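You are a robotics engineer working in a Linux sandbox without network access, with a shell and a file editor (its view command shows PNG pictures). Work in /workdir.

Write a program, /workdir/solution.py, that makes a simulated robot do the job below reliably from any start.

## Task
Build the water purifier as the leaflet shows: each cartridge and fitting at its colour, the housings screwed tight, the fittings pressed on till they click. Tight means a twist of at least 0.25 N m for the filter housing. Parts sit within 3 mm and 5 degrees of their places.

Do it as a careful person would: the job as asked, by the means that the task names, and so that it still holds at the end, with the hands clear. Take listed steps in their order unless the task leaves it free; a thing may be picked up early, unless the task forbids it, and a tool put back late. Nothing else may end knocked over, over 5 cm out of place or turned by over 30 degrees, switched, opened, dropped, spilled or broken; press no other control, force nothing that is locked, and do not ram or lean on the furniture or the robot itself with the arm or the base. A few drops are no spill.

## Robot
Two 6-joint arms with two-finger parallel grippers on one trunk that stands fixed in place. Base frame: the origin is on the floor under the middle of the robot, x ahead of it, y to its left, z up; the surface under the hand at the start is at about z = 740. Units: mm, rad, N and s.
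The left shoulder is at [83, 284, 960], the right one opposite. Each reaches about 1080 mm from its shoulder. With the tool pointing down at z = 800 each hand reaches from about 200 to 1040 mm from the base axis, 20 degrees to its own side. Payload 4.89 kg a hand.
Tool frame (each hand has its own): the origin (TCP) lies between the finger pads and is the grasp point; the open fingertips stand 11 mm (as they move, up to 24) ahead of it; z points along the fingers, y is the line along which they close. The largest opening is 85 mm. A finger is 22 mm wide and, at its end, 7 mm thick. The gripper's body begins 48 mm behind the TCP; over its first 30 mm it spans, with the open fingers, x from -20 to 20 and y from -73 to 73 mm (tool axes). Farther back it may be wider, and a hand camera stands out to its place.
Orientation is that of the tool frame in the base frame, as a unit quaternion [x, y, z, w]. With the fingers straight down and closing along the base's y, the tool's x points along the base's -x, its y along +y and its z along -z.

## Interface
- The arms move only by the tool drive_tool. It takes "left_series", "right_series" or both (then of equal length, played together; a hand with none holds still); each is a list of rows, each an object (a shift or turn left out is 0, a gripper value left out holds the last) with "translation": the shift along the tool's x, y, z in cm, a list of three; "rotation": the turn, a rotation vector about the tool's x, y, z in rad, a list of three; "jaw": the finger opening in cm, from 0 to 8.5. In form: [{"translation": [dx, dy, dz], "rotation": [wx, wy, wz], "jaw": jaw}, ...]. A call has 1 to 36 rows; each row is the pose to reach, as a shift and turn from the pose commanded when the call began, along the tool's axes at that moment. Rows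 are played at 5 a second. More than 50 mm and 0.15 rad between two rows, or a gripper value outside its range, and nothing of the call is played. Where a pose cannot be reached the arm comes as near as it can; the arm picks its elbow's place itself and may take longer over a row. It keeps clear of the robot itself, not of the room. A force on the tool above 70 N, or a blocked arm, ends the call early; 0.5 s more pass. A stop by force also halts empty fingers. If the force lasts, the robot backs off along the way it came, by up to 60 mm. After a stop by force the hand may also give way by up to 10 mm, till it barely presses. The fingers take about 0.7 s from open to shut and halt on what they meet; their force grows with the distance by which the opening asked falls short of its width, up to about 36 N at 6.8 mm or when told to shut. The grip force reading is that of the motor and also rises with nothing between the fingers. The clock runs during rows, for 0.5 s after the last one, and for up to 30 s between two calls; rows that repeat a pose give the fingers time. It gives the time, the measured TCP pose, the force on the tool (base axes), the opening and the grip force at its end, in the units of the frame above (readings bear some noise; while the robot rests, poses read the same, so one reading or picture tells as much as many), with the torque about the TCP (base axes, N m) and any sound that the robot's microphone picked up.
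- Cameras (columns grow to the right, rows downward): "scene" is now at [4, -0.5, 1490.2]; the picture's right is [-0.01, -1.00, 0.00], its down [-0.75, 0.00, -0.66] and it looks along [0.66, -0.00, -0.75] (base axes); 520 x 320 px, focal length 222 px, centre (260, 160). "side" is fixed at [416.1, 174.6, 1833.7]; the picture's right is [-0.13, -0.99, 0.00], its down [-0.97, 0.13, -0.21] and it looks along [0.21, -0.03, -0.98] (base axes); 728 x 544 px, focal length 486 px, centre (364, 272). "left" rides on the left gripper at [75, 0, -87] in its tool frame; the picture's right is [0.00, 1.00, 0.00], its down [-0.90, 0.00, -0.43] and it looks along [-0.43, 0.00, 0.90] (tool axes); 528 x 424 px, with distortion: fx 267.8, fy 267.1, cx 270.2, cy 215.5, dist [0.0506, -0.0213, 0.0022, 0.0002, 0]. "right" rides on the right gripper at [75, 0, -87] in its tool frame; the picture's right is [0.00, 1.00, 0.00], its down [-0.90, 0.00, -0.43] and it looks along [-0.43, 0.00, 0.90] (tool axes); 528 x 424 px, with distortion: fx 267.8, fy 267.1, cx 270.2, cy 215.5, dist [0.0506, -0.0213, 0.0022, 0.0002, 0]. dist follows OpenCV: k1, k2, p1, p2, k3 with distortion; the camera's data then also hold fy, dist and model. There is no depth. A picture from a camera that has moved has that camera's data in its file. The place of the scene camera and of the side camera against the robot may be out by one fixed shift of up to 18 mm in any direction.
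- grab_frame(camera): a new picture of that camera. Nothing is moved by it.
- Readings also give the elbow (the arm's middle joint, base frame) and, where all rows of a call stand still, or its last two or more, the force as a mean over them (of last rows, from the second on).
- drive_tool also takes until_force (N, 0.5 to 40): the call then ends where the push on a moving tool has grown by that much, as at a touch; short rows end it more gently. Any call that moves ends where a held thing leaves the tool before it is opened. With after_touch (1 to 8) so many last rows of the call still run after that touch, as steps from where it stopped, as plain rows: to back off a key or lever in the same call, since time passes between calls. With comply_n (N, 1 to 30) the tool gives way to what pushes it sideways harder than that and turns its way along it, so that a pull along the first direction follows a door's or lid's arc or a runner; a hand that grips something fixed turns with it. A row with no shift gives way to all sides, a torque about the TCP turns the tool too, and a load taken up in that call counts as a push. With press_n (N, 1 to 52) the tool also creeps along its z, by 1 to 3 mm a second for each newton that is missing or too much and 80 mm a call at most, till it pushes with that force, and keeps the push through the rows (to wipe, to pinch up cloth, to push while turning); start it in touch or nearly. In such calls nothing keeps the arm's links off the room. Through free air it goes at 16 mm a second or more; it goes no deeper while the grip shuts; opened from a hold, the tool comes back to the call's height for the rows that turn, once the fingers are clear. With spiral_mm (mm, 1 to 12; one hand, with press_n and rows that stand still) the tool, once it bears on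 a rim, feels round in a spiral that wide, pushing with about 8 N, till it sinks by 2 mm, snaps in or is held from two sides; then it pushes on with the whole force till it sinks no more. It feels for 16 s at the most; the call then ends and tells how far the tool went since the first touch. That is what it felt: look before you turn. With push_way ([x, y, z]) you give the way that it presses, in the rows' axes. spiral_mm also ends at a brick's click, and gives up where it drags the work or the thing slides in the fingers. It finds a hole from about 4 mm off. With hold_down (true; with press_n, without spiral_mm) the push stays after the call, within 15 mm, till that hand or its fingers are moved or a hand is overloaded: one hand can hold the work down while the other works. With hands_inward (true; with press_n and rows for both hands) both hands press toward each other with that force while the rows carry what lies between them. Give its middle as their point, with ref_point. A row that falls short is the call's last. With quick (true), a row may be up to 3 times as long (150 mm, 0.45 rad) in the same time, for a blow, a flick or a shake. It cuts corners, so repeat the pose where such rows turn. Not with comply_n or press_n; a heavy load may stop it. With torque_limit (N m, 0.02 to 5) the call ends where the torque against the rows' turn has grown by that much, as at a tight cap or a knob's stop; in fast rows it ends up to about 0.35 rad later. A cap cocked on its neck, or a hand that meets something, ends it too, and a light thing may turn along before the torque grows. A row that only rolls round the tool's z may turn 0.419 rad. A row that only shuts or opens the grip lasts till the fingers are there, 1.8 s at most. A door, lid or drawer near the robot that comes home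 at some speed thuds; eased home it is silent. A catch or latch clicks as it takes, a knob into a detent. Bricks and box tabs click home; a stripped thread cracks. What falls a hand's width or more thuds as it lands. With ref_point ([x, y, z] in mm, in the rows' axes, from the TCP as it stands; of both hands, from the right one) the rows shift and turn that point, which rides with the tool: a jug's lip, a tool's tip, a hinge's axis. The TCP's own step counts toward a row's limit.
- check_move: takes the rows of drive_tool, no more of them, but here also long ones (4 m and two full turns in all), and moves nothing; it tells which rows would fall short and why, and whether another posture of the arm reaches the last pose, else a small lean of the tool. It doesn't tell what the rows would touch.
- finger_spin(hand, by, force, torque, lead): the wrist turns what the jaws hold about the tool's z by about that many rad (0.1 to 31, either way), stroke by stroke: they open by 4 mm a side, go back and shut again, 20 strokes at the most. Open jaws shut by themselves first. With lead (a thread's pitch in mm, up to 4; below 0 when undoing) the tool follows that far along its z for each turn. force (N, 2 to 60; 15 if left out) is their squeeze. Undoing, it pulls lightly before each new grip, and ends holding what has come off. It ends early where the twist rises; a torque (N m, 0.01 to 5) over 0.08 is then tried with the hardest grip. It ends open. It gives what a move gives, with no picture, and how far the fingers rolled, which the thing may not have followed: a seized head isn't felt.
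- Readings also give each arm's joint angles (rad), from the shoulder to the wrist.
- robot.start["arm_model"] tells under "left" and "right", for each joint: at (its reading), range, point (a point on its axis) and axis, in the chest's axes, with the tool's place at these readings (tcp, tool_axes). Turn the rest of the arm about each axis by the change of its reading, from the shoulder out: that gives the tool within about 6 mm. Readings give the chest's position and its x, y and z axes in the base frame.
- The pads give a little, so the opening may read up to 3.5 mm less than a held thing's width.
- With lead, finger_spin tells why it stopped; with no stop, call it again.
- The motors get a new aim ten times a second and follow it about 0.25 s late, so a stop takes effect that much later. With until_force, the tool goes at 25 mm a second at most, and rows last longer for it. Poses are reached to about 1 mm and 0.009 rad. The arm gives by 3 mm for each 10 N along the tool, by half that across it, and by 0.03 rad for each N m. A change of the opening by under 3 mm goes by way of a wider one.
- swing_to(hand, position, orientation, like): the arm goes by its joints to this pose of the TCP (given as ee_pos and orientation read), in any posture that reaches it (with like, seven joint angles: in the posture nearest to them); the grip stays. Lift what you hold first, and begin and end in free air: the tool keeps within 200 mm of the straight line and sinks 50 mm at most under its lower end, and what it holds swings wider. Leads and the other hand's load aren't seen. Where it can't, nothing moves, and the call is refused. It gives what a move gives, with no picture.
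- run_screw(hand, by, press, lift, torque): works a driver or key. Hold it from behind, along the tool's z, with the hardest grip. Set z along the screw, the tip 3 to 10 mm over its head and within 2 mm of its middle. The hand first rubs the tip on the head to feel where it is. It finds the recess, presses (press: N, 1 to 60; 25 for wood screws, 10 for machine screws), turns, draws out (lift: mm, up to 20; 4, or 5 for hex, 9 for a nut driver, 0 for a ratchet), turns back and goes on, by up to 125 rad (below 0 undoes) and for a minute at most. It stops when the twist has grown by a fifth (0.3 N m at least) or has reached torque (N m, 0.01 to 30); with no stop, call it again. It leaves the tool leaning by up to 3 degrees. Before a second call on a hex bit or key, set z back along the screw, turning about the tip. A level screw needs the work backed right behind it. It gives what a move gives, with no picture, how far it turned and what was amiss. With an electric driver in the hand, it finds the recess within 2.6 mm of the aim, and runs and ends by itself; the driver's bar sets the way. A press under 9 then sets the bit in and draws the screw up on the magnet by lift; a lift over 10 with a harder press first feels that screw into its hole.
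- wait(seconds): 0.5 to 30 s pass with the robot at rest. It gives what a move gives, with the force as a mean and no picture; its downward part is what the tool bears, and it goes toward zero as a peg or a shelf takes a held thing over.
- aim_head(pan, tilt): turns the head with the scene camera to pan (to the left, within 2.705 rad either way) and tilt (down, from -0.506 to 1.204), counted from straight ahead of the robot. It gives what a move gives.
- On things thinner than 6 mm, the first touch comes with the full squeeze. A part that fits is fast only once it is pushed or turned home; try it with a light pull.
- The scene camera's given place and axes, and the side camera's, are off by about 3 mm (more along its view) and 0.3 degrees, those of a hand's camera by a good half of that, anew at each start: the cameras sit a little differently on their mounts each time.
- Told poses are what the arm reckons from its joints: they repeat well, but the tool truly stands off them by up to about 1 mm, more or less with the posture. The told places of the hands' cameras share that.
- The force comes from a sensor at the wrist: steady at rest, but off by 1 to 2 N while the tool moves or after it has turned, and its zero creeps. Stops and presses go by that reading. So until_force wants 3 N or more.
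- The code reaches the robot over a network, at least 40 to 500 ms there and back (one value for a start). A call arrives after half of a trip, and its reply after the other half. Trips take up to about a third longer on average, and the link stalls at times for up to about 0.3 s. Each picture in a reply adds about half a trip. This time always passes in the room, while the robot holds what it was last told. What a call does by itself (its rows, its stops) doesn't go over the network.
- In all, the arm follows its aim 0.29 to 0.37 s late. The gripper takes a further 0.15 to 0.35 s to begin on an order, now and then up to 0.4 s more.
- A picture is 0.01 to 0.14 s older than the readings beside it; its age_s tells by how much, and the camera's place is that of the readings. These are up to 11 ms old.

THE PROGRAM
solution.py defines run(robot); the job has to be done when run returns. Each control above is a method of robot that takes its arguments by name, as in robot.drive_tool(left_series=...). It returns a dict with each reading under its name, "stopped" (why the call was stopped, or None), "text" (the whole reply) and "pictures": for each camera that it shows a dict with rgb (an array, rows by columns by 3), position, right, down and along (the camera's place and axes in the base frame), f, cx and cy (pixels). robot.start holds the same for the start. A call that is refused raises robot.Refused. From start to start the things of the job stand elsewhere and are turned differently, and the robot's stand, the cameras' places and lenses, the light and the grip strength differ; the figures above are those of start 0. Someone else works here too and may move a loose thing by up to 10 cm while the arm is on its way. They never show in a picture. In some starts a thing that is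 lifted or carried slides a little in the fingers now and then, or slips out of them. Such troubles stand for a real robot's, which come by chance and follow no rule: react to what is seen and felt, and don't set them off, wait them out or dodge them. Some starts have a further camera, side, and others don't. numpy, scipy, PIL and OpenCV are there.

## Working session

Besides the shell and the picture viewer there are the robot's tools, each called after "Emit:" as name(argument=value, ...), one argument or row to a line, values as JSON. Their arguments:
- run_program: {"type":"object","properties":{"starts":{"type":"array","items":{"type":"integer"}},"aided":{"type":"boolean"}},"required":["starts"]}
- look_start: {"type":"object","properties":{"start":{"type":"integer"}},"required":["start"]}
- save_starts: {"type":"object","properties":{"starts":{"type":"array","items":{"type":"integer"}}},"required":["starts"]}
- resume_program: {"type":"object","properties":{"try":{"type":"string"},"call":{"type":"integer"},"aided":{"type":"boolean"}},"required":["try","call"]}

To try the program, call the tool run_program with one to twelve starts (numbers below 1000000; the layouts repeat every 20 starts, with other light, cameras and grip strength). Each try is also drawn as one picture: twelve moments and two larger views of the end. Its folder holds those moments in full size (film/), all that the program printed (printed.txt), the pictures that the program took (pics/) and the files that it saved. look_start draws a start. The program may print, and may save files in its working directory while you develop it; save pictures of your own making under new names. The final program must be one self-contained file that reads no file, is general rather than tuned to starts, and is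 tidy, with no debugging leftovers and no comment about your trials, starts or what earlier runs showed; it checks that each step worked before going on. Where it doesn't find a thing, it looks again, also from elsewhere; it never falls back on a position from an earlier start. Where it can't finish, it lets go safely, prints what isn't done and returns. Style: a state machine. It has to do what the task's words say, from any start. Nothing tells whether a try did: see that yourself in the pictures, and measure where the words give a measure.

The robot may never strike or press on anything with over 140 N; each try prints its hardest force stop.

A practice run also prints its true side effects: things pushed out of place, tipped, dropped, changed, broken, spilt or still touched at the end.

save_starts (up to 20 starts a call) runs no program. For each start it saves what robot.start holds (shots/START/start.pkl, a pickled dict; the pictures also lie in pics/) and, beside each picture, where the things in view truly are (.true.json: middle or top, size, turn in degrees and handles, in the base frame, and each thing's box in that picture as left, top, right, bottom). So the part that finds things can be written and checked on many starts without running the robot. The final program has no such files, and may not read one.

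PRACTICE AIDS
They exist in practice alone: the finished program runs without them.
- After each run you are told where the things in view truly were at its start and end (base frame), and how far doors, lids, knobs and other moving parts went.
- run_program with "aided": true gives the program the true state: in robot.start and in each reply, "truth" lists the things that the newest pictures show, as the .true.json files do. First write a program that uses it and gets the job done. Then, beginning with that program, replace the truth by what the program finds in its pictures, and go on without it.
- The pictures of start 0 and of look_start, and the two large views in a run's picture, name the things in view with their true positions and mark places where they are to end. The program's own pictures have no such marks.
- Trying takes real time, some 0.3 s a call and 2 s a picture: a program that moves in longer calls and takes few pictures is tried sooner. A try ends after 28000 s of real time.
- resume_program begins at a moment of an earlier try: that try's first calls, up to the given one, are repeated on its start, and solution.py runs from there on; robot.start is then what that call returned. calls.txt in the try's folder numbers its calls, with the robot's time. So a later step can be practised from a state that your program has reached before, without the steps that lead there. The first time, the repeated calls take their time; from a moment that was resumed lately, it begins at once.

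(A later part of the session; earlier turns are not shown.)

Emit:
run_program(
  starts=[21,22,23,24,25,26,27,28,29,30],
  aided=true,
)

```text
start 21: the program ran to its end; ended at 11 s after 12 calls; force stops 0; side effects: none; picture: runs/008_start21/film.png
truly, at the start (base frame, mm): purifier base middle [633.0, 41.0, 768.0], turned -100.0 degrees; sealing ring middle [533.0, 430.0, 754.0], turned -90.0 degrees; sediment cartridge middle [708.0, -460.0, 785.0], turned 165.0 degrees; top bung middle [737.0, 211.0, 754.0], turned 31.0 degrees; sealing ring middle [533.0, 340.0, 754.0], turned -90.0 degrees; carbon cartridge middle [692.0, -182.0, 789.0], turned 29.0 degrees; top bung middle [483.0, 154.0, 750.0], turned -90.0 degrees; sealing ring middle [533.0, 250.0, 754.0], turned -90.0 degrees; membrane cartridge middle [766.0, -262.0, 789.0], turned -56.0 degrees; top bung middle [632.0, 569.0, 750.0], turned 48.0 degrees; filter housing middle [867.0, 474.0, 797.0], turned -161.0 degrees; filter housing middle [696.0, 393.0, 801.0], turned 38.0 degrees; filter housing middle [752.0, 287.0, 801.0], turned 33.0 degrees; inlet elbow middle [470.0, -258.0, 756.0], turned 154.0 degrees; pressure gauge middle [590.0, -227.0, 758.0], turned -118.0 degrees; tap knob middle [487.0, -53.0, 753.0], turned -145.0 degrees
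truly, at the end (base frame, mm): purifier base middle [633.0, 41.0, 768.0], turned -100.0 degrees; sealing ring middle [533.0, 430.0, 754.0], turned -90.0 degrees; sediment cartridge middle [708.0, -460.0, 785.0], turned 165.0 degrees; top bung middle [737.0, 211.0, 754.0], turned 31.0 degrees; sealing ring middle [533.0, 340.0, 754.0], turned -90.0 degrees; carbon cartridge middle [692.0, -182.0, 789.0], turned 29.0 degrees; top bung middle [483.0, 154.0, 750.0], turned -90.0 degrees; sealing ring middle [533.0, 250.0, 754.0], turned -90.0 degrees; membrane cartridge middle [766.0, -262.0, 789.0], turned -56.0 degrees; top bung middle [632.0, 569.0, 750.0], turned 48.0 degrees; filter housing middle [867.0, 474.0, 797.0], turned -161.0 degrees; filter housing middle [696.0, 393.0, 801.0], turned 38.0 degrees; filter housing middle [752.0, 287.0, 801.0], turned 33.0 degrees; inlet elbow middle [470.0, -258.0, 756.0], turned 154.0 degrees; pressure gauge middle [590.0, -227.0, 758.0], turned -118.0 degrees; tap knob middle [487.0, -53.0, 753.0], turned -145.0 degrees
1797980282.894332 19.349426984786987 10.7

start 22: the program ran to its end; ended at 12 s after 12 calls; force stops 0; side effects: none; picture: runs/008_start22/film.png
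truly, at the start (base frame, mm): purifier base middle [763.0, -160.0, 768.0], turned -90.0 degrees; sealing ring middle [633.0, 230.0, 754.0], turned -90.0 degrees; sediment cartridge middle [818.0, -533.0, 789.0], turned 89.0 degrees; top bung middle [587.0, 316.0, 750.0], turned 65.0 degrees; sealing ring middle [633.0, 140.0, 754.0], turned -90.0 degrees; carbon cartridge middle [766.0, -372.0, 789.0], turned -164.0 degrees; top bung middle [899.0, -22.0, 750.0], turned 171.0 degrees; sealing ring middle [633.0, 50.0, 754.0], turned -90.0 degrees; membrane cartridge middle [1008.0, -433.0, 785.0], turned 122.0 degrees; top bung middle [666.0, -217.0, 750.0], turned 124.0 degrees; filter housing middle [775.0, 312.0, 797.0], turned 27.0 degrees; filter housing middle [809.0, 151.0, 801.0], turned 15.0 degrees; filter housing middle [795.0, 41.0, 801.0], turned -53.0 degrees; inlet elbow middle [645.0, -421.0, 760.0], turned 149.0 degrees; pressure gauge middle [582.0, -136.0, 754.0], turned -59.0 degrees; tap knob middle [562.0, -360.0, 753.0], turned 51.0 degrees
truly, at the end (base frame, mm): purifier base middle [763.0, -160.0, 768.0], turned -90.0 degrees; sealing ring middle [633.0, 230.0, 754.0], turned -90.0 degrees; sediment cartridge middle [818.0, -533.0, 789.0], turned 89.0 degrees; top bung middle [587.0, 316.0, 750.0], turned 65.0 degrees; sealing ring middle [633.0, 140.0, 754.0], turned -90.0 degrees; carbon cartridge middle [766.0, -372.0, 789.0], turned -164.0 degrees; top bung middle [899.0, -22.0, 750.0], turned 171.0 degrees; sealing ring middle [633.0, 50.0, 754.0], turned -90.0 degrees; membrane cartridge middle [1008.0, -433.0, 785.0], turned 122.0 degrees; top bung middle [666.0, -217.0, 750.0], turned 124.0 degrees; filter housing middle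 [775.0, 312.0, 797.0], turned 27.0 degrees; filter housing middle [809.0, 151.0, 801.0], turned 15.0 degrees; filter housing middle [795.0, 41.0, 801.0], turned -53.0 degrees; inlet elbow middle [645.0, -421.0, 760.0], turned 149.0 degrees; pressure gauge middle [582.0, -136.0, 754.0], turned -59.0 degrees; tap knob middle [562.0, -360.0, 753.0], turned 51.0 degrees
1797980315.1271408 18.946608781814575 11.5

start 23: the program ran to its end; ended at 12 s after 12 calls; force stops 0; side effects: none; picture: runs/008_start23/film.png
truly, at the start (base frame, mm): purifier base middle [738.0, -106.0, 768.0], turned -87.0 degrees; sealing ring middle [586.0, 277.0, 754.0], turned -89.0 degrees; sediment cartridge middle [909.0, -483.0, 785.0], turned 38.0 degrees; top bung middle [486.0, 57.0, 750.0], turned -30.0 degrees; sealing ring middle [588.0, 187.0, 754.0], turned -89.0 degrees; carbon cartridge middle [786.0, -349.0, 789.0], turned -127.0 degrees; top bung middle [676.0, 303.0, 754.0], turned -167.0 degrees; sealing ring middle [589.0, 97.0, 754.0], turned -89.0 degrees; membrane cartridge middle [755.0, -487.0, 789.0], turned 32.0 degrees; top bung middle [511.0, 229.0, 750.0], turned 27.0 degrees; filter housing middle [794.0, 300.0, 801.0], turned 40.0 degrees; filter housing middle [670.0, 147.0, 801.0], turned 115.0 degrees; filter housing middle [785.0, 84.0, 801.0], turned -22.0 degrees; inlet elbow middle [531.0, -453.0, 760.0], turned 48.0 degrees; pressure gauge middle [606.0, -21.0, 754.0], turned -179.0 degrees; tap knob middle [594.0, -209.0, 753.0], turned 86.0 degrees
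truly, at the end (base frame, mm): purifier base middle [738.0, -106.0, 768.0], turned -87.0 degrees; sealing ring middle [586.0, 277.0, 754.0], turned -89.0 degrees; sediment cartridge middle [909.0, -483.0, 785.0], turned 38.0 degrees; top bung middle [486.0, 57.0, 750.0], turned -30.0 degrees; sealing ring middle [588.0, 187.0, 754.0], turned -89.0 degrees; carbon cartridge middle [786.0, -349.0, 789.0], turned -127.0 degrees; top bung middle [676.0, 303.0, 754.0], turned -167.0 degrees; sealing ring middle [589.0, 97.0, 754.0], turned -89.0 degrees; membrane cartridge middle [755.0, -487.0, 789.0], turned 32.0 degrees; top bung middle [511.0, 229.0, 750.0], turned 27.0 degrees; filter housing middle [794.0, 300.0, 801.0], turned 40.0 degrees; filter housing middle [670.0, 147.0, 801.0], turned 115.0 degrees; filter housing middle [785.0, 84.0, 801.0], turned -22.0 degrees; inlet elbow middle [531.0, -453.0, 760.0], turned 48.0 degrees; pressure gauge middle [606.0, -21.0, 754.0], turned -179.0 degrees; tap knob middle [594.0, -209.0, 753.0], turned 86.0 degrees
1797980314.769843 17.93425750732422 11.1

start 24: the program ran to its end; ended at 11 s after 12 calls; force stops 0; side effects: none; picture: runs/008_start24/film.png
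truly, at the start (base frame, mm): purifier base middle [540.0, 65.0, 768.0], turned -20.0 degrees; sealing ring middle [433.0, 430.0, 754.0], turned -90.0 degrees; sediment cartridge middle [535.0, -327.0, 789.0], turned -115.0 degrees; top bung middle [347.0, 178.0, 750.0], turned -44.0 degrees; sealing ring middle [433.0, 340.0, 754.0], turned -90.0 degrees; carbon cartridge middle [561.0, -139.0, 789.0], turned -56.0 degrees; top bung middle [524.0, 522.0, 750.0], turned 155.0 degrees; sealing ring middle [433.0, 250.0, 754.0], turned -90.0 degrees; membrane cartridge middle [795.0, -264.0, 785.0], turned -42.0 degrees; top bung middle [560.0, 462.0, 754.0], turned 141.0 degrees; filter housing middle [754.0, 405.0, 797.0], turned -177.0 degrees; filter housing middle [530.0, 387.0, 801.0], turned -10.0 degrees; filter housing middle [524.0, 297.0, 801.0], turned -163.0 degrees; inlet elbow middle [401.0, -267.0, 760.0], turned 108.0 degrees; pressure gauge middle [396.0, -453.0, 754.0], turned -55.0 degrees; tap knob middle [363.0, 126.0, 753.0], turned 8.0 degrees
truly, at the end (base frame, mm): purifier base middle [540.0, 65.0, 768.0], turned -20.0 degrees; sealing ring middle [433.0, 430.0, 754.0], turned -90.0 degrees; sediment cartridge middle [535.0, -327.0, 789.0], turned -115.0 degrees; top bung middle [347.0, 178.0, 750.0], turned -44.0 degrees; sealing ring middle [433.0, 340.0, 754.0], turned -90.0 degrees; carbon cartridge middle [561.0, -139.0, 789.0], turned -56.0 degrees; top bung middle [524.0, 522.0, 750.0], turned 155.0 degrees; sealing ring middle [433.0, 250.0, 754.0], turned -90.0 degrees; membrane cartridge middle [795.0, -264.0, 785.0], turned -42.0 degrees; top bung middle [560.0, 462.0, 754.0], turned 141.0 degrees; filter housing middle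 [754.0, 405.0, 797.0], turned -177.0 degrees; filter housing middle [530.0, 387.0, 801.0], turned -10.0 degrees; filter housing middle [524.0, 297.0, 801.0], turned -163.0 degrees; inlet elbow middle [401.0, -267.0, 760.0], turned 108.0 degrees; pressure gauge middle [396.0, -453.0, 754.0], turned -55.0 degrees; tap knob middle [363.0, 126.0, 753.0], turned 8.0 degrees
1797980276.555252 19.28694772720337 10.3

start 25: the program ran to its end; ended at 12 s after 12 calls; force stops 0; side effects: none; picture: runs/008_start25/film.png
truly, at the start (base frame, mm): purifier base middle [566.0, -45.0, 768.0], turned 0.0 degrees; sealing ring middle [483.0, 380.0, 754.0], turned -90.0 degrees; sediment cartridge middle [536.0, -408.0, 789.0], turned -101.0 degrees; top bung middle [401.0, 239.0, 750.0], turned -29.0 degrees; sealing ring middle [483.0, 290.0, 754.0], turned -90.0 degrees; carbon cartridge middle [568.0, -231.0, 789.0], turned -108.0 degrees; top bung middle [398.0, 313.0, 750.0], turned -145.0 degrees; sealing ring middle [483.0, 200.0, 754.0], turned -90.0 degrees; membrane cartridge middle [644.0, -277.0, 789.0], turned 51.0 degrees; top bung middle [569.0, 88.0, 750.0], turned 107.0 degrees; filter housing middle [791.0, 371.0, 797.0], turned -148.0 degrees; filter housing middle [662.0, 318.0, 801.0], turned 144.0 degrees; filter housing middle [659.0, 193.0, 801.0], turned -34.0 degrees; inlet elbow middle [677.0, -211.0, 760.0], turned 47.0 degrees; pressure gauge middle [759.0, -413.0, 755.0], turned -85.0 degrees; tap knob middle [421.0, -328.0, 757.0], turned -57.0 degrees
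truly, at the end (base frame, mm): purifier base middle [566.0, -45.0, 768.0], turned 0.0 degrees; sealing ring middle [483.0, 380.0, 754.0], turned -90.0 degrees; sediment cartridge middle [536.0, -408.0, 789.0], turned -101.0 degrees; top bung middle [401.0, 239.0, 750.0], turned -29.0 degrees; sealing ring middle [483.0, 290.0, 754.0], turned -90.0 degrees; carbon cartridge middle [568.0, -231.0, 789.0], turned -108.0 degrees; top bung middle [398.0, 313.0, 750.0], turned -145.0 degrees; sealing ring middle [483.0, 200.0, 754.0], turned -90.0 degrees; membrane cartridge middle [644.0, -277.0, 789.0], turned 51.0 degrees; top bung middle [569.0, 88.0, 750.0], turned 107.0 degrees; filter housing middle [791.0, 371.0, 797.0], turned -148.0 degrees; filter housing middle [662.0, 318.0, 801.0], turned 144.0 degrees; filter housing middle [659.0, 193.0, 801.0], turned -34.0 degrees; inlet elbow middle [677.0, -211.0, 760.0], turned 47.0 degrees; pressure gauge middle [759.0, -413.0, 755.0], turned -85.0 degrees; tap knob middle [421.0, -328.0, 757.0], turned -57.0 degrees
1797980281.3676138 19.92065930366516 11.2

start 26: the program ran to its end; ended at 10 s after 12 calls; force stops 0; side effects: none; picture: runs/008_start26/film.png
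truly, at the start (base frame, mm): purifier base middle [716.0, -128.0, 768.0], turned -2.0 degrees; sealing ring middle [618.0, 253.0, 754.0], turned -92.0 degrees; sediment cartridge middle [772.0, -643.0, 785.0], turned -120.0 degrees; top bung middle [670.0, 186.0, 754.0], turned 174.0 degrees; sealing ring middle [614.0, 164.0, 754.0], turned -92.0 degrees; carbon cartridge middle [807.0, -328.0, 789.0], turned -170.0 degrees; top bung middle [822.0, 97.0, 754.0], turned 105.0 degrees; sealing ring middle [610.0, 74.0, 754.0], turned -92.0 degrees; membrane cartridge middle [926.0, -399.0, 785.0], turned 31.0 degrees; top bung middle [736.0, 289.0, 754.0], turned 174.0 degrees; filter housing middle [745.0, 378.0, 797.0], turned -148.0 degrees; filter housing middle [749.0, 166.0, 801.0], turned 128.0 degrees; filter housing middle [1019.0, 173.0, 797.0], turned -95.0 degrees; inlet elbow middle [683.0, -611.0, 756.0], turned 155.0 degrees; pressure gauge middle [562.0, -493.0, 754.0], turned 41.0 degrees; tap knob middle [548.0, -437.0, 753.0], turned 30.0 degrees
truly, at the end (base frame, mm): purifier base middle [716.0, -128.0, 768.0], turned -2.0 degrees; sealing ring middle [618.0, 253.0, 754.0], turned -92.0 degrees; sediment cartridge middle [772.0, -643.0, 785.0], turned -120.0 degrees; top bung middle [670.0, 186.0, 754.0], turned 174.0 degrees; sealing ring middle [614.0, 164.0, 754.0], turned -92.0 degrees; carbon cartridge middle [807.0, -328.0, 789.0], turned -170.0 degrees; top bung middle [822.0, 97.0, 754.0], turned 105.0 degrees; sealing ring middle [610.0, 74.0, 754.0], turned -92.0 degrees; membrane cartridge middle [926.0, -399.0, 785.0], turned 31.0 degrees; top bung middle [736.0, 289.0, 754.0], turned 174.0 degrees; filter housing middle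 [745.0, 378.0, 797.0], turned -148.0 degrees; filter housing middle [749.0, 166.0, 801.0], turned 128.0 degrees; filter housing middle [1019.0, 173.0, 797.0], turned -95.0 degrees; inlet elbow middle [683.0, -611.0, 756.0], turned 155.0 degrees; pressure gauge middle [562.0, -493.0, 754.0], turned 41.0 degrees; tap knob middle [548.0, -437.0, 753.0], turned 30.0 degrees
1797980238.354467 20.62189030647278 9.8

start 27: the program ran to its end; ended at 14 s after 12 calls; force stops 0; side effects: none; picture: runs/008_start27/film.png
truly, at the start (base frame, mm): purifier base middle [588.0, -110.0, 768.0], turned 116.0 degrees; sealing ring middle [483.0, 280.0, 754.0], turned -90.0 degrees; sediment cartridge middle [650.0, -465.0, 789.0], turned -178.0 degrees; top bung middle [506.0, 375.0, 750.0], turned 60.0 degrees; sealing ring middle [483.0, 190.0, 754.0], turned -90.0 degrees; carbon cartridge middle [677.0, -368.0, 789.0], turned 92.0 degrees; top bung middle [399.0, 188.0, 752.0], turned -86.0 degrees; sealing ring middle [483.0, 100.0, 754.0], turned -90.0 degrees; membrane cartridge middle [709.0, -439.0, 789.0], turned -65.0 degrees; top bung middle [548.0, 65.0, 754.0], turned 38.0 degrees; filter housing middle [664.0, 230.0, 801.0], turned 88.0 degrees; filter housing middle [855.0, 137.0, 797.0], turned -33.0 degrees; filter housing middle [675.0, 86.0, 801.0], turned -176.0 degrees; inlet elbow middle [528.0, -583.0, 756.0], turned -137.0 degrees; pressure gauge middle [435.0, -433.0, 758.0], turned -114.0 degrees; tap knob middle [672.0, -606.0, 753.0], turned -101.0 degrees
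truly, at the end (base frame, mm): purifier base middle [588.0, -110.0, 768.0], turned 116.0 degrees; sealing ring middle [483.0, 280.0, 754.0], turned -90.0 degrees; sediment cartridge middle [650.0, -465.0, 789.0], turned -178.0 degrees; top bung middle [506.0, 375.0, 750.0], turned 60.0 degrees; sealing ring middle [483.0, 190.0, 754.0], turned -90.0 degrees; carbon cartridge middle [677.0, -368.0, 789.0], turned 92.0 degrees; top bung middle [399.0, 188.0, 752.0], turned -86.0 degrees; sealing ring middle [483.0, 100.0, 754.0], turned -90.0 degrees; membrane cartridge middle [709.0, -439.0, 789.0], turned -65.0 degrees; top bung middle [548.0, 65.0, 754.0], turned 38.0 degrees; filter housing middle [664.0, 230.0, 801.0], turned 88.0 degrees; filter housing middle [855.0, 137.0, 797.0], turned -33.0 degrees; filter housing middle [675.0, 86.0, 801.0], turned -176.0 degrees; inlet elbow middle [528.0, -583.0, 756.0], turned -137.0 degrees; pressure gauge middle [435.0, -433.0, 758.0], turned -114.0 degrees; tap knob middle [672.0, -606.0, 753.0], turned -101.0 degrees
1797980242.0780258 23.094561338424683 12.9

start 28: the program ran to its end; ended at 13 s after 12 calls; force stops 0; side effects: none; picture: runs/008_start28/film.png
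truly, at the start (base frame, mm): purifier base middle [736.0, -176.0, 768.0], turned -17.0 degrees; sealing ring middle [633.0, 230.0, 754.0], turned -90.0 degrees; sediment cartridge middle [902.0, -664.0, 785.0], turned 88.0 degrees; top bung middle [550.0, 73.0, 750.0], turned 130.0 degrees; sealing ring middle [633.0, 140.0, 754.0], turned -90.0 degrees; carbon cartridge middle [755.0, -438.0, 789.0], turned 27.0 degrees; top bung middle [641.0, 337.0, 750.0], turned -121.0 degrees; sealing ring middle [633.0, 50.0, 754.0], turned -90.0 degrees; membrane cartridge middle [984.0, -476.0, 785.0], turned 153.0 degrees; top bung middle [740.0, 326.0, 750.0], turned -133.0 degrees; filter housing middle [1005.0, 211.0, 797.0], turned 148.0 degrees; filter housing middle [806.0, 183.0, 801.0], turned 85.0 degrees; filter housing middle [774.0, 41.0, 801.0], turned -76.0 degrees; inlet elbow middle [552.0, -246.0, 756.0], turned -55.0 degrees; pressure gauge middle [776.0, -339.0, 758.0], turned -132.0 degrees; tap knob middle [696.0, -580.0, 757.0], turned -120.0 degrees
truly, at the end (base frame, mm): purifier base middle [736.0, -176.0, 768.0], turned -17.0 degrees; sealing ring middle [633.0, 230.0, 754.0], turned -90.0 degrees; sediment cartridge middle [902.0, -664.0, 785.0], turned 88.0 degrees; top bung middle [550.0, 73.0, 750.0], turned 130.0 degrees; sealing ring middle [633.0, 140.0, 754.0], turned -90.0 degrees; carbon cartridge middle [755.0, -438.0, 789.0], turned 27.0 degrees; top bung middle [641.0, 337.0, 750.0], turned -121.0 degrees; sealing ring middle [633.0, 50.0, 754.0], turned -90.0 degrees; membrane cartridge middle [984.0, -476.0, 785.0], turned 153.0 degrees; top bung middle [740.0, 326.0, 750.0], turned -133.0 degrees; filter housing middle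 [1005.0, 211.0, 797.0], turned 148.0 degrees; filter housing middle [806.0, 183.0, 801.0], turned 85.0 degrees; filter housing middle [774.0, 41.0, 801.0], turned -76.0 degrees; inlet elbow middle [552.0, -246.0, 756.0], turned -55.0 degrees; pressure gauge middle [776.0, -339.0, 758.0], turned -132.0 degrees; tap knob middle [696.0, -580.0, 757.0], turned -120.0 degrees
1797980239.2996938 21.018823862075806 11.8

start 29: the program ran to its end; ended at 9 s after 12 calls; force stops 0; side effects: none; picture: runs/008_start29/film.png
truly, at the start (base frame, mm): purifier base middle [629.0, -3.0, 768.0], turned 175.0 degrees; sealing ring middle [563.0, 357.0, 754.0], turned -87.0 degrees; sediment cartridge middle [934.0, -499.0, 785.0], turned -89.0 degrees; top bung middle [866.0, 354.0, 750.0], turned -111.0 degrees; sealing ring middle [568.0, 267.0, 754.0], turned -87.0 degrees; carbon cartridge middle [760.0, -223.0, 789.0], turned 172.0 degrees; top bung middle [671.0, 519.0, 750.0], turned -107.0 degrees; sealing ring middle [572.0, 177.0, 754.0], turned -87.0 degrees; membrane cartridge middle [737.0, -383.0, 789.0], turned -4.0 degrees; top bung middle [674.0, 145.0, 754.0], turned 139.0 degrees; filter housing middle [713.0, 378.0, 801.0], turned 144.0 degrees; filter housing middle [720.0, 276.0, 801.0], turned 145.0 degrees; filter housing middle [791.0, 178.0, 801.0], turned 28.0 degrees; inlet elbow middle [587.0, -211.0, 760.0], turned -63.0 degrees; pressure gauge middle [508.0, -395.0, 754.0], turned 104.0 degrees; tap knob middle [607.0, -110.0, 753.0], turned 91.0 degrees
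truly, at the end (base frame, mm): purifier base middle [629.0, -3.0, 768.0], turned 175.0 degrees; sealing ring middle [563.0, 357.0, 754.0], turned -87.0 degrees; sediment cartridge middle [934.0, -499.0, 785.0], turned -89.0 degrees; top bung middle [866.0, 354.0, 750.0], turned -111.0 degrees; sealing ring middle [568.0, 267.0, 754.0], turned -87.0 degrees; carbon cartridge middle [760.0, -223.0, 789.0], turned 172.0 degrees; top bung middle [671.0, 519.0, 750.0], turned -107.0 degrees; sealing ring middle [572.0, 177.0, 754.0], turned -87.0 degrees; membrane cartridge middle [737.0, -383.0, 789.0], turned -4.0 degrees; top bung middle [674.0, 145.0, 754.0], turned 139.0 degrees; filter housing middle [713.0, 378.0, 801.0], turned 144.0 degrees; filter housing middle [720.0, 276.0, 801.0], turned 145.0 degrees; filter housing middle [791.0, 178.0, 801.0], turned 28.0 degrees; inlet elbow middle [587.0, -211.0, 760.0], turned -63.0 degrees; pressure gauge middle [508.0, -395.0, 754.0], turned 104.0 degrees; tap knob middle [607.0, -110.0, 753.0], turned 91.0 degrees
1797980238.325781 19.592953205108643 9.2

start 30: the program ran to its end; ended at 10 s after 12 calls; force stops 0; side effects: none; picture: runs/008_start30/film.png
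truly, at the start (base frame, mm): purifier base middle [632.0, -141.0, 768.0], turned -164.0 degrees; sealing ring middle [536.0, 222.0, 754.0], turned -89.0 degrees; sediment cartridge middle [879.0, -577.0, 785.0], turned -34.0 degrees; top bung middle [691.0, 347.0, 750.0], turned -20.0 degrees; sealing ring middle [537.0, 132.0, 754.0], turned -89.0 degrees; carbon cartridge middle [818.0, -384.0, 785.0], turned -98.0 degrees; top bung middle [545.0, 335.0, 750.0], turned -131.0 degrees; sealing ring middle [537.0, 42.0, 754.0], turned -89.0 degrees; membrane cartridge middle [713.0, -532.0, 789.0], turned -62.0 degrees; top bung middle [459.0, 157.0, 750.0], turned -102.0 degrees; filter housing middle [875.0, 250.0, 797.0], turned -113.0 degrees; filter housing middle [746.0, 213.0, 801.0], turned -59.0 degrees; filter housing middle [757.0, 93.0, 801.0], turned -74.0 degrees; inlet elbow middle [450.0, -178.0, 756.0], turned -87.0 degrees; pressure gauge middle [551.0, -603.0, 758.0], turned -137.0 degrees; tap knob middle [562.0, -293.0, 753.0], turned -145.0 degrees
truly, at the end (base frame, mm): purifier base middle [632.0, -141.0, 768.0], turned -164.0 degrees; sealing ring middle [536.0, 222.0, 754.0], turned -89.0 degrees; sediment cartridge middle [879.0, -577.0, 785.0], turned -34.0 degrees; top bung middle [691.0, 347.0, 750.0], turned -20.0 degrees; sealing ring middle [537.0, 132.0, 754.0], turned -89.0 degrees; carbon cartridge middle [818.0, -384.0, 785.0], turned -98.0 degrees; top bung middle [545.0, 335.0, 750.0], turned -131.0 degrees; sealing ring middle [537.0, 42.0, 754.0], turned -89.0 degrees; membrane cartridge middle [713.0, -532.0, 789.0], turned -62.0 degrees; top bung middle [459.0, 157.0, 750.0], turned -102.0 degrees; filter housing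 middle [875.0, 250.0, 797.0], turned -113.0 degrees; filter housing middle [746.0, 213.0, 801.0], turned -59.0 degrees; filter housing middle [757.0, 93.0, 801.0], turned -74.0 degrees; inlet elbow middle [450.0, -178.0, 756.0], turned -87.0 degrees; pressure gauge middle [551.0, -603.0, 758.0], turned -137.0 degrees; tap knob middle [562.0, -293.0, 753.0], turned -145.0 degrees
1797980277.0072849 18.83974528312683 9.6
```

```bash
ls /workdir/runs
```

```text
002_start0
003_start0
004_start0
005_start0
006_start0
007_start0
008_start21
008_start22
008_start23
008_start24
008_start25
008_start26
008_start27
008_start28
008_start29
008_start30
```

Emit:
run_program(
  starts=[31,32,33,34,35,36,37,38,39,40],
  aided=true,
)

```text
start 31: the program ran to its end; ended at 15 s after 12 calls; force stops 0; side effects: none; picture: runs/009_start31/film.png
truly, at the start (base frame, mm): purifier base middle [599.0, 47.0, 768.0], turned 4.0 degrees; sealing ring middle [483.0, 430.0, 754.0], turned -90.0 degrees; sediment cartridge middle [825.0, -359.0, 785.0], turned 89.0 degrees; top bung middle [767.0, 427.0, 750.0], turned 121.0 degrees; sealing ring middle [483.0, 340.0, 754.0], turned -90.0 degrees; carbon cartridge middle [665.0, -166.0, 789.0], turned 149.0 degrees; top bung middle [455.0, 514.0, 750.0], turned -6.0 degrees; sealing ring middle [483.0, 250.0, 754.0], turned -90.0 degrees; membrane cartridge middle [794.0, -220.0, 785.0], turned 69.0 degrees; top bung middle [640.0, 182.0, 750.0], turned 150.0 degrees; filter housing middle [704.0, 446.0, 801.0], turned 174.0 degrees; filter housing middle [589.0, 382.0, 801.0], turned -130.0 degrees; filter housing middle [637.0, 265.0, 801.0], turned -144.0 degrees; inlet elbow middle [548.0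, -205.0, 760.0], turned 172.0 degrees; pressure gauge middle [723.0, -144.0, 758.0], turned -94.0 degrees; tap knob middle [399.0, -181.0, 753.0], turned 62.0 degrees
truly, at the end (base frame, mm): purifier base middle [599.0, 47.0, 768.0], turned 4.0 degrees; sealing ring middle [483.0, 430.0, 754.0], turned -90.0 degrees; sediment cartridge middle [825.0, -359.0, 785.0], turned 89.0 degrees; top bung middle [767.0, 427.0, 750.0], turned 121.0 degrees; sealing ring middle [483.0, 340.0, 754.0], turned -90.0 degrees; carbon cartridge middle [665.0, -166.0, 789.0], turned 149.0 degrees; top bung middle [455.0, 514.0, 750.0], turned -6.0 degrees; sealing ring middle [483.0, 250.0, 754.0], turned -90.0 degrees; membrane cartridge middle [794.0, -220.0, 785.0], turned 69.0 degrees; top bung middle [640.0, 182.0, 750.0], turned 150.0 degrees; filter housing middle [704.0, 446.0, 801.0], turned 174.0 degrees; filter housing middle [589.0, 382.0, 801.0], turned -130.0 degrees; filter housing middle [637.0, 265.0, 801.0], turned -144.0 degrees; inlet elbow middle [548.0, -205.0, 760.0], turned 172.0 degrees; pressure gauge middle [723.0, -144.0, 758.0], turned -94.0 degrees; tap knob middle [399.0, -181.0, 753.0], turned 62.0 degrees
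1797980393.2453742 20.75876784324646 14.1

start 32: the program ran to its end; ended at 12 s after 12 calls; force stops 0; side effects: none; picture: runs/009_start32/film.png
truly, at the start (base frame, mm): purifier base middle [793.0, -67.0, 768.0], turned -84.0 degrees; sealing ring middle [610.0, 329.0, 754.0], turned -85.0 degrees; sediment cartridge middle [795.0, -456.0, 789.0], turned 123.0 degrees; top bung middle [630.0, 3.0, 750.0], turned 113.0 degrees; sealing ring middle [617.0, 240.0, 754.0], turned -85.0 degrees; carbon cartridge middle [778.0, -252.0, 789.0], turned 102.0 degrees; top bung middle [641.0, 52.0, 750.0], turned 108.0 degrees; sealing ring middle [625.0, 151.0, 754.0], turned -85.0 degrees; membrane cartridge middle [856.0, -340.0, 789.0], turned 123.0 degrees; top bung middle [830.0, 391.0, 754.0], turned -131.0 degrees; filter housing middle [761.0, 341.0, 801.0], turned 43.0 degrees; filter housing middle [703.0, 256.0, 801.0], turned 171.0 degrees; filter housing middle [832.0, 183.0, 801.0], turned -72.0 degrees; inlet elbow middle [733.0, -467.0, 760.0], turned -71.0 degrees; pressure gauge middle [633.0, -231.0, 758.0], turned -170.0 degrees; tap knob middle [578.0, -122.0, 753.0], turned 23.0 degrees
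truly, at the end (base frame, mm): purifier base middle [793.0, -67.0, 768.0], turned -84.0 degrees; sealing ring middle [610.0, 329.0, 754.0], turned -85.0 degrees; sediment cartridge middle [795.0, -456.0, 789.0], turned 123.0 degrees; top bung middle [630.0, 3.0, 750.0], turned 113.0 degrees; sealing ring middle [617.0, 240.0, 754.0], turned -85.0 degrees; carbon cartridge middle [778.0, -252.0, 789.0], turned 102.0 degrees; top bung middle [641.0, 52.0, 750.0], turned 108.0 degrees; sealing ring middle [625.0, 151.0, 754.0], turned -85.0 degrees; membrane cartridge middle [856.0, -340.0, 789.0], turned 123.0 degrees; top bung middle [830.0, 391.0, 754.0], turned -131.0 degrees; filter housing middle [761.0, 341.0, 801.0], turned 43.0 degrees; filter housing middle [703.0, 256.0, 801.0], turned 171.0 degrees; filter housing middle [832.0, 183.0, 801.0], turned -72.0 degrees; inlet elbow middle [733.0, -467.0, 760.0], turned -71.0 degrees; pressure gauge middle [633.0, -231.0, 758.0], turned -170.0 degrees; tap knob middle [578.0, -122.0, 753.0], turned 23.0 degrees
1797980431.1484973 19.547423362731934 11.3

start 33: the program ran to its end; ended at 12 s after 12 calls; force stops 0; side effects: none; picture: runs/009_start33/film.png
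truly, at the start (base frame, mm): purifier base middle [563.0, -173.0, 768.0], turned -175.0 degrees; sealing ring middle [416.0, 264.0, 754.0], turned -89.0 degrees; sediment cartridge middle [577.0, -601.0, 785.0], turned 4.0 degrees; top bung middle [594.0, 392.0, 750.0], turned 166.0 degrees; sealing ring middle [418.0, 174.0, 754.0], turned -89.0 degrees; carbon cartridge middle [586.0, -314.0, 789.0], turned 162.0 degrees; top bung middle [665.0, 245.0, 754.0], turned 69.0 degrees; sealing ring middle [420.0, 84.0, 754.0], turned -89.0 degrees; membrane cartridge middle [588.0, -501.0, 789.0], turned -108.0 degrees; top bung middle [446.0, -44.0, 750.0], turned -20.0 degrees; filter housing middle [577.0, 267.0, 801.0], turned -112.0 degrees; filter housing middle [643.0, 116.0, 801.0], turned -169.0 degrees; filter housing middle [554.0, 83.0, 801.0], turned 105.0 degrees; inlet elbow middle [701.0, -396.0, 756.0], turned 88.0 degrees; pressure gauge middle [493.0, -604.0, 754.0], turned -90.0 degrees; tap knob middle [366.0, -311.0, 757.0], turned 76.0 degrees
truly, at the end (base frame, mm): purifier base middle [563.0, -173.0, 768.0], turned -175.0 degrees; sealing ring middle [416.0, 264.0, 754.0], turned -89.0 degrees; sediment cartridge middle [577.0, -601.0, 785.0], turned 4.0 degrees; top bung middle [594.0, 392.0, 750.0], turned 166.0 degrees; sealing ring middle [418.0, 174.0, 754.0], turned -89.0 degrees; carbon cartridge middle [586.0, -314.0, 789.0], turned 162.0 degrees; top bung middle [665.0, 245.0, 754.0], turned 69.0 degrees; sealing ring middle [420.0, 84.0, 754.0], turned -89.0 degrees; membrane cartridge middle [588.0, -501.0, 789.0], turned -108.0 degrees; top bung middle [446.0, -44.0, 750.0], turned -20.0 degrees; filter housing middle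 [577.0, 267.0, 801.0], turned -112.0 degrees; filter housing middle [643.0, 116.0, 801.0], turned -169.0 degrees; filter housing middle [554.0, 83.0, 801.0], turned 105.0 degrees; inlet elbow middle [701.0, -396.0, 756.0], turned 88.0 degrees; pressure gauge middle [493.0, -604.0, 754.0], turned -90.0 degrees; tap knob middle [366.0, -311.0, 757.0], turned 76.0 degrees
1797980393.2982152 18.970650672912598 11.3

start 34: the program ran to its end; ended at 15 s after 12 calls; force stops 0; side effects: none; picture: runs/009_start34/film.png
truly, at the start (base frame, mm): purifier base middle [549.0, 45.0, 768.0], turned -96.0 degrees; sealing ring middle [433.0, 430.0, 754.0], turned -90.0 degrees; sediment cartridge middle [769.0, -410.0, 785.0], turned 176.0 degrees; top bung middle [710.0, 364.0, 750.0], turned -92.0 degrees; sealing ring middle [433.0, 340.0, 754.0], turned -90.0 degrees; carbon cartridge middle [632.0, -261.0, 789.0], turned 39.0 degrees; top bung middle [348.0, 461.0, 752.0], turned -95.0 degrees; sealing ring middle [433.0, 250.0, 754.0], turned -90.0 degrees; membrane cartridge middle [597.0, -362.0, 789.0], turned -128.0 degrees; top bung middle [364.0, 287.0, 751.0], turned -47.0 degrees; filter housing middle [585.0, 449.0, 801.0], turned 142.0 degrees; filter housing middle [633.0, 340.0, 801.0], turned -90.0 degrees; filter housing middle [633.0, 250.0, 801.0], turned -90.0 degrees; inlet elbow middle [368.0, -231.0, 756.0], turned 171.0 degrees; pressure gauge middle [413.0, -7.0, 754.0], turned 20.0 degrees; tap knob middle [399.0, -66.0, 753.0], turned 117.0 degrees
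truly, at the end (base frame, mm): purifier base middle [549.0, 45.0, 768.0], turned -96.0 degrees; sealing ring middle [433.0, 430.0, 754.0], turned -90.0 degrees; sediment cartridge middle [769.0, -410.0, 785.0], turned 176.0 degrees; top bung middle [710.0, 364.0, 750.0], turned -92.0 degrees; sealing ring middle [433.0, 340.0, 754.0], turned -90.0 degrees; carbon cartridge middle [632.0, -261.0, 789.0], turned 39.0 degrees; top bung middle [348.0, 461.0, 752.0], turned -95.0 degrees; sealing ring middle [433.0, 250.0, 754.0], turned -90.0 degrees; membrane cartridge middle [597.0, -362.0, 789.0], turned -128.0 degrees; top bung middle [364.0, 287.0, 751.0], turned -47.0 degrees; filter housing middle [585.0, 449.0, 801.0], turned 142.0 degrees; filter housing middle [633.0, 340.0, 801.0], turned -90.0 degrees; filter housing middle [633.0, 250.0, 801.0], turned -90.0 degrees; inlet elbow middle [368.0, -231.0, 756.0], turned 171.0 degrees; pressure gauge middle [413.0, -7.0, 754.0], turned 20.0 degrees; tap knob middle [399.0, -66.0, 753.0], turned 117.0 degrees
1797980468.2494957 20.23186206817627 13.5

start 35: the program ran to its end; ended at 10 s after 12 calls; force stops 0; side effects: none; picture: runs/009_start35/film.png
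truly, at the start (base frame, mm): purifier base middle [518.0, -65.0, 768.0], turned -94.0 degrees; sealing ring middle [429.0, 328.0, 754.0], turned -91.0 degrees; sediment cartridge middle [782.0, -494.0, 785.0], turned -148.0 degrees; top bung middle [545.0, 275.0, 754.0], turned -127.0 degrees; sealing ring middle [427.0, 238.0, 754.0], turned -91.0 degrees; carbon cartridge middle [590.0, -283.0, 789.0], turned 129.0 degrees; top bung middle [673.0, 52.0, 750.0], turned 18.0 degrees; sealing ring middle [426.0, 148.0, 754.0], turned -91.0 degrees; membrane cartridge middle [656.0, -362.0, 789.0], turned 44.0 degrees; top bung middle [785.0, 195.0, 750.0], turned 124.0 degrees; filter housing middle [553.0, 466.0, 797.0], turned 16.0 degrees; filter housing middle [627.0, 235.0, 801.0], turned -91.0 degrees; filter housing middle [595.0, 151.0, 801.0], turned 27.0 degrees; inlet elbow middle [382.0, -159.0, 756.0], turned 35.0 degrees; pressure gauge middle [419.0, -370.0, 758.0], turned -107.0 degrees; tap knob middle [514.0, -549.0, 753.0], turned -22.0 degrees
truly, at the end (base frame, mm): purifier base middle [518.0, -65.0, 768.0], turned -94.0 degrees; sealing ring middle [429.0, 328.0, 754.0], turned -91.0 degrees; sediment cartridge middle [782.0, -494.0, 785.0], turned -148.0 degrees; top bung middle [545.0, 275.0, 754.0], turned -127.0 degrees; sealing ring middle [427.0, 238.0, 754.0], turned -91.0 degrees; carbon cartridge middle [590.0, -283.0, 789.0], turned 129.0 degrees; top bung middle [673.0, 52.0, 750.0], turned 18.0 degrees; sealing ring middle [426.0, 148.0, 754.0], turned -91.0 degrees; membrane cartridge middle [656.0, -362.0, 789.0], turned 44.0 degrees; top bung middle [785.0, 195.0, 750.0], turned 124.0 degrees; filter housing middle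 [553.0, 466.0, 797.0], turned 16.0 degrees; filter housing middle [627.0, 235.0, 801.0], turned -91.0 degrees; filter housing middle [595.0, 151.0, 801.0], turned 27.0 degrees; inlet elbow middle [382.0, -159.0, 756.0], turned 35.0 degrees; pressure gauge middle [419.0, -370.0, 758.0], turned -107.0 degrees; tap knob middle [514.0, -549.0, 753.0], turned -22.0 degrees
1797980430.7914076 16.720826148986816 9.3

start 36: the program ran to its end; ended at 10 s after 12 calls; force stops 0; side effects: none; picture: runs/009_start36/film.png
truly, at the start (base frame, mm): purifier base middle [507.0, -11.0, 768.0], turned -17.0 degrees; sealing ring middle [423.0, 365.0, 754.0], turned -93.0 degrees; sediment cartridge middle [621.0, -509.0, 785.0], turned 159.0 degrees; top bung middle [716.0, 303.0, 750.0], turned 43.0 degrees; sealing ring middle [418.0, 275.0, 754.0], turned -93.0 degrees; carbon cartridge middle [654.0, -205.0, 789.0], turned 178.0 degrees; top bung middle [472.0, 157.0, 754.0], turned -51.0 degrees; sealing ring middle [412.0, 185.0, 754.0], turned -93.0 degrees; membrane cartridge middle [654.0, -339.0, 789.0], turned -39.0 degrees; top bung middle [637.0, 497.0, 750.0], turned 95.0 degrees; filter housing middle [642.0, 346.0, 801.0], turned 112.0 degrees; filter housing middle [617.0, 263.0, 801.0], turned -93.0 degrees; filter housing middle [557.0, 187.0, 801.0], turned 86.0 degrees; inlet elbow middle [525.0, -394.0, 760.0], turned -2.0 degrees; pressure gauge middle [442.0, -193.0, 758.0], turned -58.0 degrees; tap knob middle [580.0, -250.0, 757.0], turned 22.0 degrees
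truly, at the end (base frame, mm): purifier base middle [507.0, -11.0, 768.0], turned -17.0 degrees; sealing ring middle [423.0, 365.0, 754.0], turned -93.0 degrees; sediment cartridge middle [621.0, -509.0, 785.0], turned 159.0 degrees; top bung middle [716.0, 303.0, 750.0], turned 43.0 degrees; sealing ring middle [418.0, 275.0, 754.0], turned -93.0 degrees; carbon cartridge middle [654.0, -205.0, 789.0], turned 178.0 degrees; top bung middle [472.0, 157.0, 754.0], turned -51.0 degrees; sealing ring middle [412.0, 185.0, 754.0], turned -93.0 degrees; membrane cartridge middle [654.0, -339.0, 789.0], turned -39.0 degrees; top bung middle [637.0, 497.0, 750.0], turned 95.0 degrees; filter housing middle [642.0, 346.0, 801.0], turned 112.0 degrees; filter housing middle [617.0, 263.0, 801.0], turned -93.0 degrees; filter housing middle [557.0, 187.0, 801.0], turned 86.0 degrees; inlet elbow middle [525.0, -394.0, 760.0], turned -2.0 degrees; pressure gauge middle [442.0, -193.0, 758.0], turned -58.0 degrees; tap knob middle [580.0, -250.0, 757.0], turned 22.0 degrees
1797980393.5832982 17.3737952709198 9.9

start 37: the program ran to its end; ended at 14 s after 12 calls; force stops 0; side effects: none; picture: runs/009_start37/film.png
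truly, at the start (base frame, mm): purifier base middle [637.0, -162.0, 768.0], turned -98.0 degrees; sealing ring middle [483.0, 230.0, 754.0], turned -90.0 degrees; sediment cartridge middle [527.0, -568.0, 789.0], turned -42.0 degrees; top bung middle [580.0, 271.0, 754.0], turned -86.0 degrees; sealing ring middle [483.0, 140.0, 754.0], turned -90.0 degrees; carbon cartridge middle [646.0, -355.0, 789.0], turned 83.0 degrees; top bung middle [413.0, -47.0, 750.0], turned -180.0 degrees; sealing ring middle [483.0, 50.0, 754.0], turned -90.0 degrees; membrane cartridge middle [665.0, -455.0, 789.0], turned -176.0 degrees; top bung middle [467.0, -95.0, 750.0], turned -38.0 degrees; filter housing middle [582.0, 179.0, 801.0], turned -127.0 degrees; filter housing middle [711.0, 132.0, 801.0], turned -123.0 degrees; filter housing middle [665.0, 39.0, 801.0], turned 45.0 degrees; inlet elbow middle [476.0, -247.0, 756.0], turned -131.0 degrees; pressure gauge middle [443.0, -456.0, 758.0], turned -52.0 degrees; tap knob middle [448.0, -153.0, 753.0], turned 60.0 degrees
truly, at the end (base frame, mm): purifier base middle [637.0, -162.0, 768.0], turned -98.0 degrees; sealing ring middle [483.0, 230.0, 754.0], turned -90.0 degrees; sediment cartridge middle [527.0, -568.0, 789.0], turned -42.0 degrees; top bung middle [580.0, 271.0, 754.0], turned -86.0 degrees; sealing ring middle [483.0, 140.0, 754.0], turned -90.0 degrees; carbon cartridge middle [646.0, -355.0, 789.0], turned 83.0 degrees; top bung middle [413.0, -47.0, 750.0], turned -180.0 degrees; sealing ring middle [483.0, 50.0, 754.0], turned -90.0 degrees; membrane cartridge middle [665.0, -455.0, 789.0], turned -176.0 degrees; top bung middle [467.0, -95.0, 750.0], turned -38.0 degrees; filter housing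 middle [582.0, 179.0, 801.0], turned -127.0 degrees; filter housing middle [711.0, 132.0, 801.0], turned -123.0 degrees; filter housing middle [665.0, 39.0, 801.0], turned 45.0 degrees; inlet elbow middle [476.0, -247.0, 756.0], turned -131.0 degrees; pressure gauge middle [443.0, -456.0, 758.0], turned -52.0 degrees; tap knob middle [448.0, -153.0, 753.0], turned 60.0 degrees
1797980430.7065516 21.028790950775146 13.2

start 38: the program ran to its end; ended at 11 s after 12 calls; force stops 0; side effects: none; picture: runs/009_start38/film.png
truly, at the start (base frame, mm): purifier base middle [592.0, 8.0, 768.0], turned 170.0 degrees; sealing ring middle [481.0, 374.0, 754.0], turned -90.0 degrees; sediment cartridge middle [482.0, -289.0, 789.0], turned 82.0 degrees; top bung middle [599.0, 395.0, 754.0], turned -73.0 degrees; sealing ring middle [482.0, 284.0, 754.0], turned -90.0 degrees; carbon cartridge middle [733.0, -143.0, 785.0], turned 151.0 degrees; top bung middle [623.0, 161.0, 754.0], turned -154.0 degrees; sealing ring middle [482.0, 194.0, 754.0], turned -90.0 degrees; membrane cartridge middle [643.0, -269.0, 789.0], turned 138.0 degrees; top bung middle [397.0, 251.0, 752.0], turned -91.0 degrees; filter housing middle [672.0, 505.0, 797.0], turned -59.0 degrees; filter housing middle [857.0, 370.0, 797.0], turned -63.0 degrees; filter housing middle [792.0, 272.0, 797.0], turned 100.0 degrees; inlet elbow middle [672.0, -400.0, 760.0], turned 33.0 degrees; pressure gauge middle [663.0, -449.0, 758.0], turned 173.0 degrees; tap knob middle [744.0, -403.0, 753.0], turned 24.0 degrees
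truly, at the end (base frame, mm): purifier base middle [592.0, 8.0, 768.0], turned 170.0 degrees; sealing ring middle [481.0, 374.0, 754.0], turned -90.0 degrees; sediment cartridge middle [482.0, -289.0, 789.0], turned 82.0 degrees; top bung middle [599.0, 395.0, 754.0], turned -73.0 degrees; sealing ring middle [482.0, 284.0, 754.0], turned -90.0 degrees; carbon cartridge middle [733.0, -143.0, 785.0], turned 151.0 degrees; top bung middle [623.0, 161.0, 754.0], turned -154.0 degrees; sealing ring middle [482.0, 194.0, 754.0], turned -90.0 degrees; membrane cartridge middle [643.0, -269.0, 789.0], turned 138.0 degrees; top bung middle [397.0, 251.0, 752.0], turned -91.0 degrees; filter housing middle [672.0, 505.0, 797.0], turned -59.0 degrees; filter housing middle [857.0, 370.0, 797.0], turned -63.0 degrees; filter housing middle [792.0, 272.0, 797.0], turned 100.0 degrees; inlet elbow middle [672.0, -400.0, 760.0], turned 33.0 degrees; pressure gauge middle [663.0, -449.0, 758.0], turned 173.0 degrees; tap knob middle [744.0, -403.0, 753.0], turned 24.0 degrees
1797980394.648974 17.747872591018677 10.6

start 39: the program ran to its end; ended at 10 s after 12 calls; force stops 0; side effects: none; picture: runs/009_start39/film.png
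truly, at the start (base frame, mm): purifier base middle [837.0, -67.0, 768.0], turned -88.0 degrees; sealing ring middle [633.0, 330.0, 754.0], turned -90.0 degrees; sediment cartridge middle [941.0, -537.0, 785.0], turned -120.0 degrees; top bung middle [585.0, 17.0, 750.0], turned -72.0 degrees; sealing ring middle [633.0, 240.0, 754.0], turned -90.0 degrees; carbon cartridge middle [845.0, -302.0, 789.0], turned -4.0 degrees; top bung middle [959.0, 200.0, 750.0], turned -9.0 degrees; sealing ring middle [633.0, 150.0, 754.0], turned -90.0 degrees; membrane cartridge middle [810.0, -363.0, 789.0], turned 93.0 degrees; top bung middle [617.0, -90.0, 750.0], turned -44.0 degrees; filter housing middle [945.0, 282.0, 797.0], turned 58.0 degrees; filter housing middle [749.0, 186.0, 801.0], turned -156.0 degrees; filter housing middle [833.0, 150.0, 801.0], turned -90.0 degrees; inlet elbow middle [719.0, -565.0, 756.0], turned 152.0 degrees; pressure gauge middle [845.0, -446.0, 758.0], turned -22.0 degrees; tap knob middle [777.0, -582.0, 753.0], turned 166.0 degrees
truly, at the end (base frame, mm): purifier base middle [837.0, -67.0, 768.0], turned -88.0 degrees; sealing ring middle [633.0, 330.0, 754.0], turned -90.0 degrees; sediment cartridge middle [941.0, -537.0, 785.0], turned -120.0 degrees; top bung middle [585.0, 17.0, 750.0], turned -72.0 degrees; sealing ring middle [633.0, 240.0, 754.0], turned -90.0 degrees; carbon cartridge middle [845.0, -302.0, 789.0], turned -4.0 degrees; top bung middle [959.0, 200.0, 750.0], turned -9.0 degrees; sealing ring middle [633.0, 150.0, 754.0], turned -90.0 degrees; membrane cartridge middle [810.0, -363.0, 789.0], turned 93.0 degrees; top bung middle [617.0, -90.0, 750.0], turned -44.0 degrees; filter housing middle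 [945.0, 282.0, 797.0], turned 58.0 degrees; filter housing middle [749.0, 186.0, 801.0], turned -156.0 degrees; filter housing middle [833.0, 150.0, 801.0], turned -90.0 degrees; inlet elbow middle [719.0, -565.0, 756.0], turned 152.0 degrees; pressure gauge middle [845.0, -446.0, 758.0], turned -22.0 degrees; tap knob middle [777.0, -582.0, 753.0], turned 166.0 degrees
1797980466.4950576 16.048557996749878 9.4

start 40: the program ran to its end; ended at 9 s after 12 calls; force stops 0; side effects: none; picture: runs/009_start40/film.png
truly, at the start (base frame, mm): purifier base middle [670.0, 44.0, 768.0], turned -96.0 degrees; sealing ring middle [583.0, 430.0, 754.0], turned -90.0 degrees; sediment cartridge middle [678.0, -341.0, 789.0], turned -142.0 degrees; top bung middle [492.0, 265.0, 750.0], turned -3.0 degrees; sealing ring middle [583.0, 340.0, 754.0], turned -90.0 degrees; carbon cartridge middle [702.0, -194.0, 789.0], turned -66.0 degrees; top bung middle [528.0, 37.0, 750.0], turned -106.0 degrees; sealing ring middle [583.0, 250.0, 754.0], turned -90.0 degrees; membrane cartridge middle [810.0, -284.0, 789.0], turned 77.0 degrees; top bung middle [821.0, 55.0, 750.0], turned 159.0 degrees; filter housing middle [746.0, 429.0, 801.0], turned 162.0 degrees; filter housing middle [894.0, 392.0, 797.0], turned -177.0 degrees; filter housing middle [763.0, 315.0, 801.0], turned 135.0 degrees; inlet elbow middle [568.0, -206.0, 760.0], turned -131.0 degrees; pressure gauge middle [940.0, -232.0, 754.0], turned 48.0 degrees; tap knob middle [552.0, -56.0, 753.0], turned 41.0 degrees
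truly, at the end (base frame, mm): purifier base middle [670.0, 44.0, 768.0], turned -96.0 degrees; sealing ring middle [583.0, 430.0, 754.0], turned -90.0 degrees; sediment cartridge middle [678.0, -341.0, 789.0], turned -142.0 degrees; top bung middle [492.0, 265.0, 750.0], turned -3.0 degrees; sealing ring middle [583.0, 340.0, 754.0], turned -90.0 degrees; carbon cartridge middle [702.0, -194.0, 789.0], turned -66.0 degrees; top bung middle [528.0, 37.0, 750.0], turned -106.0 degrees; sealing ring middle [583.0, 250.0, 754.0], turned -90.0 degrees; membrane cartridge middle [810.0, -284.0, 789.0], turned 77.0 degrees; top bung middle [821.0, 55.0, 750.0], turned 159.0 degrees; filter housing middle [746.0, 429.0, 801.0], turned 162.0 degrees; filter housing middle [894.0, 392.0, 797.0], turned -177.0 degrees; filter housing middle [763.0, 315.0, 801.0], turned 135.0 degrees; inlet elbow middle [568.0, -206.0, 760.0], turned -131.0 degrees; pressure gauge middle [940.0, -232.0, 754.0], turned 48.0 degrees; tap knob middle [552.0, -56.0, 753.0], turned 41.0 degrees
1797980431.7490559 17.195518970489502 9.1
```

```bash
cd /workdir && python -c "
import cv2,numpy as np
ims=[cv2.imread(f'runs/008_start25/s{h}{k}.png')[::-1,::-1] for h,k in (('l',1),('l',2),('r',0),('r',3),('l',0),('l',3),('r',1),('r',2))]
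cv2.imwrite('pics/a.png',np.vstack([np.hstack(ims[:4]),np.hstack(ims[4:])]))"
```

```text
(no output)
```

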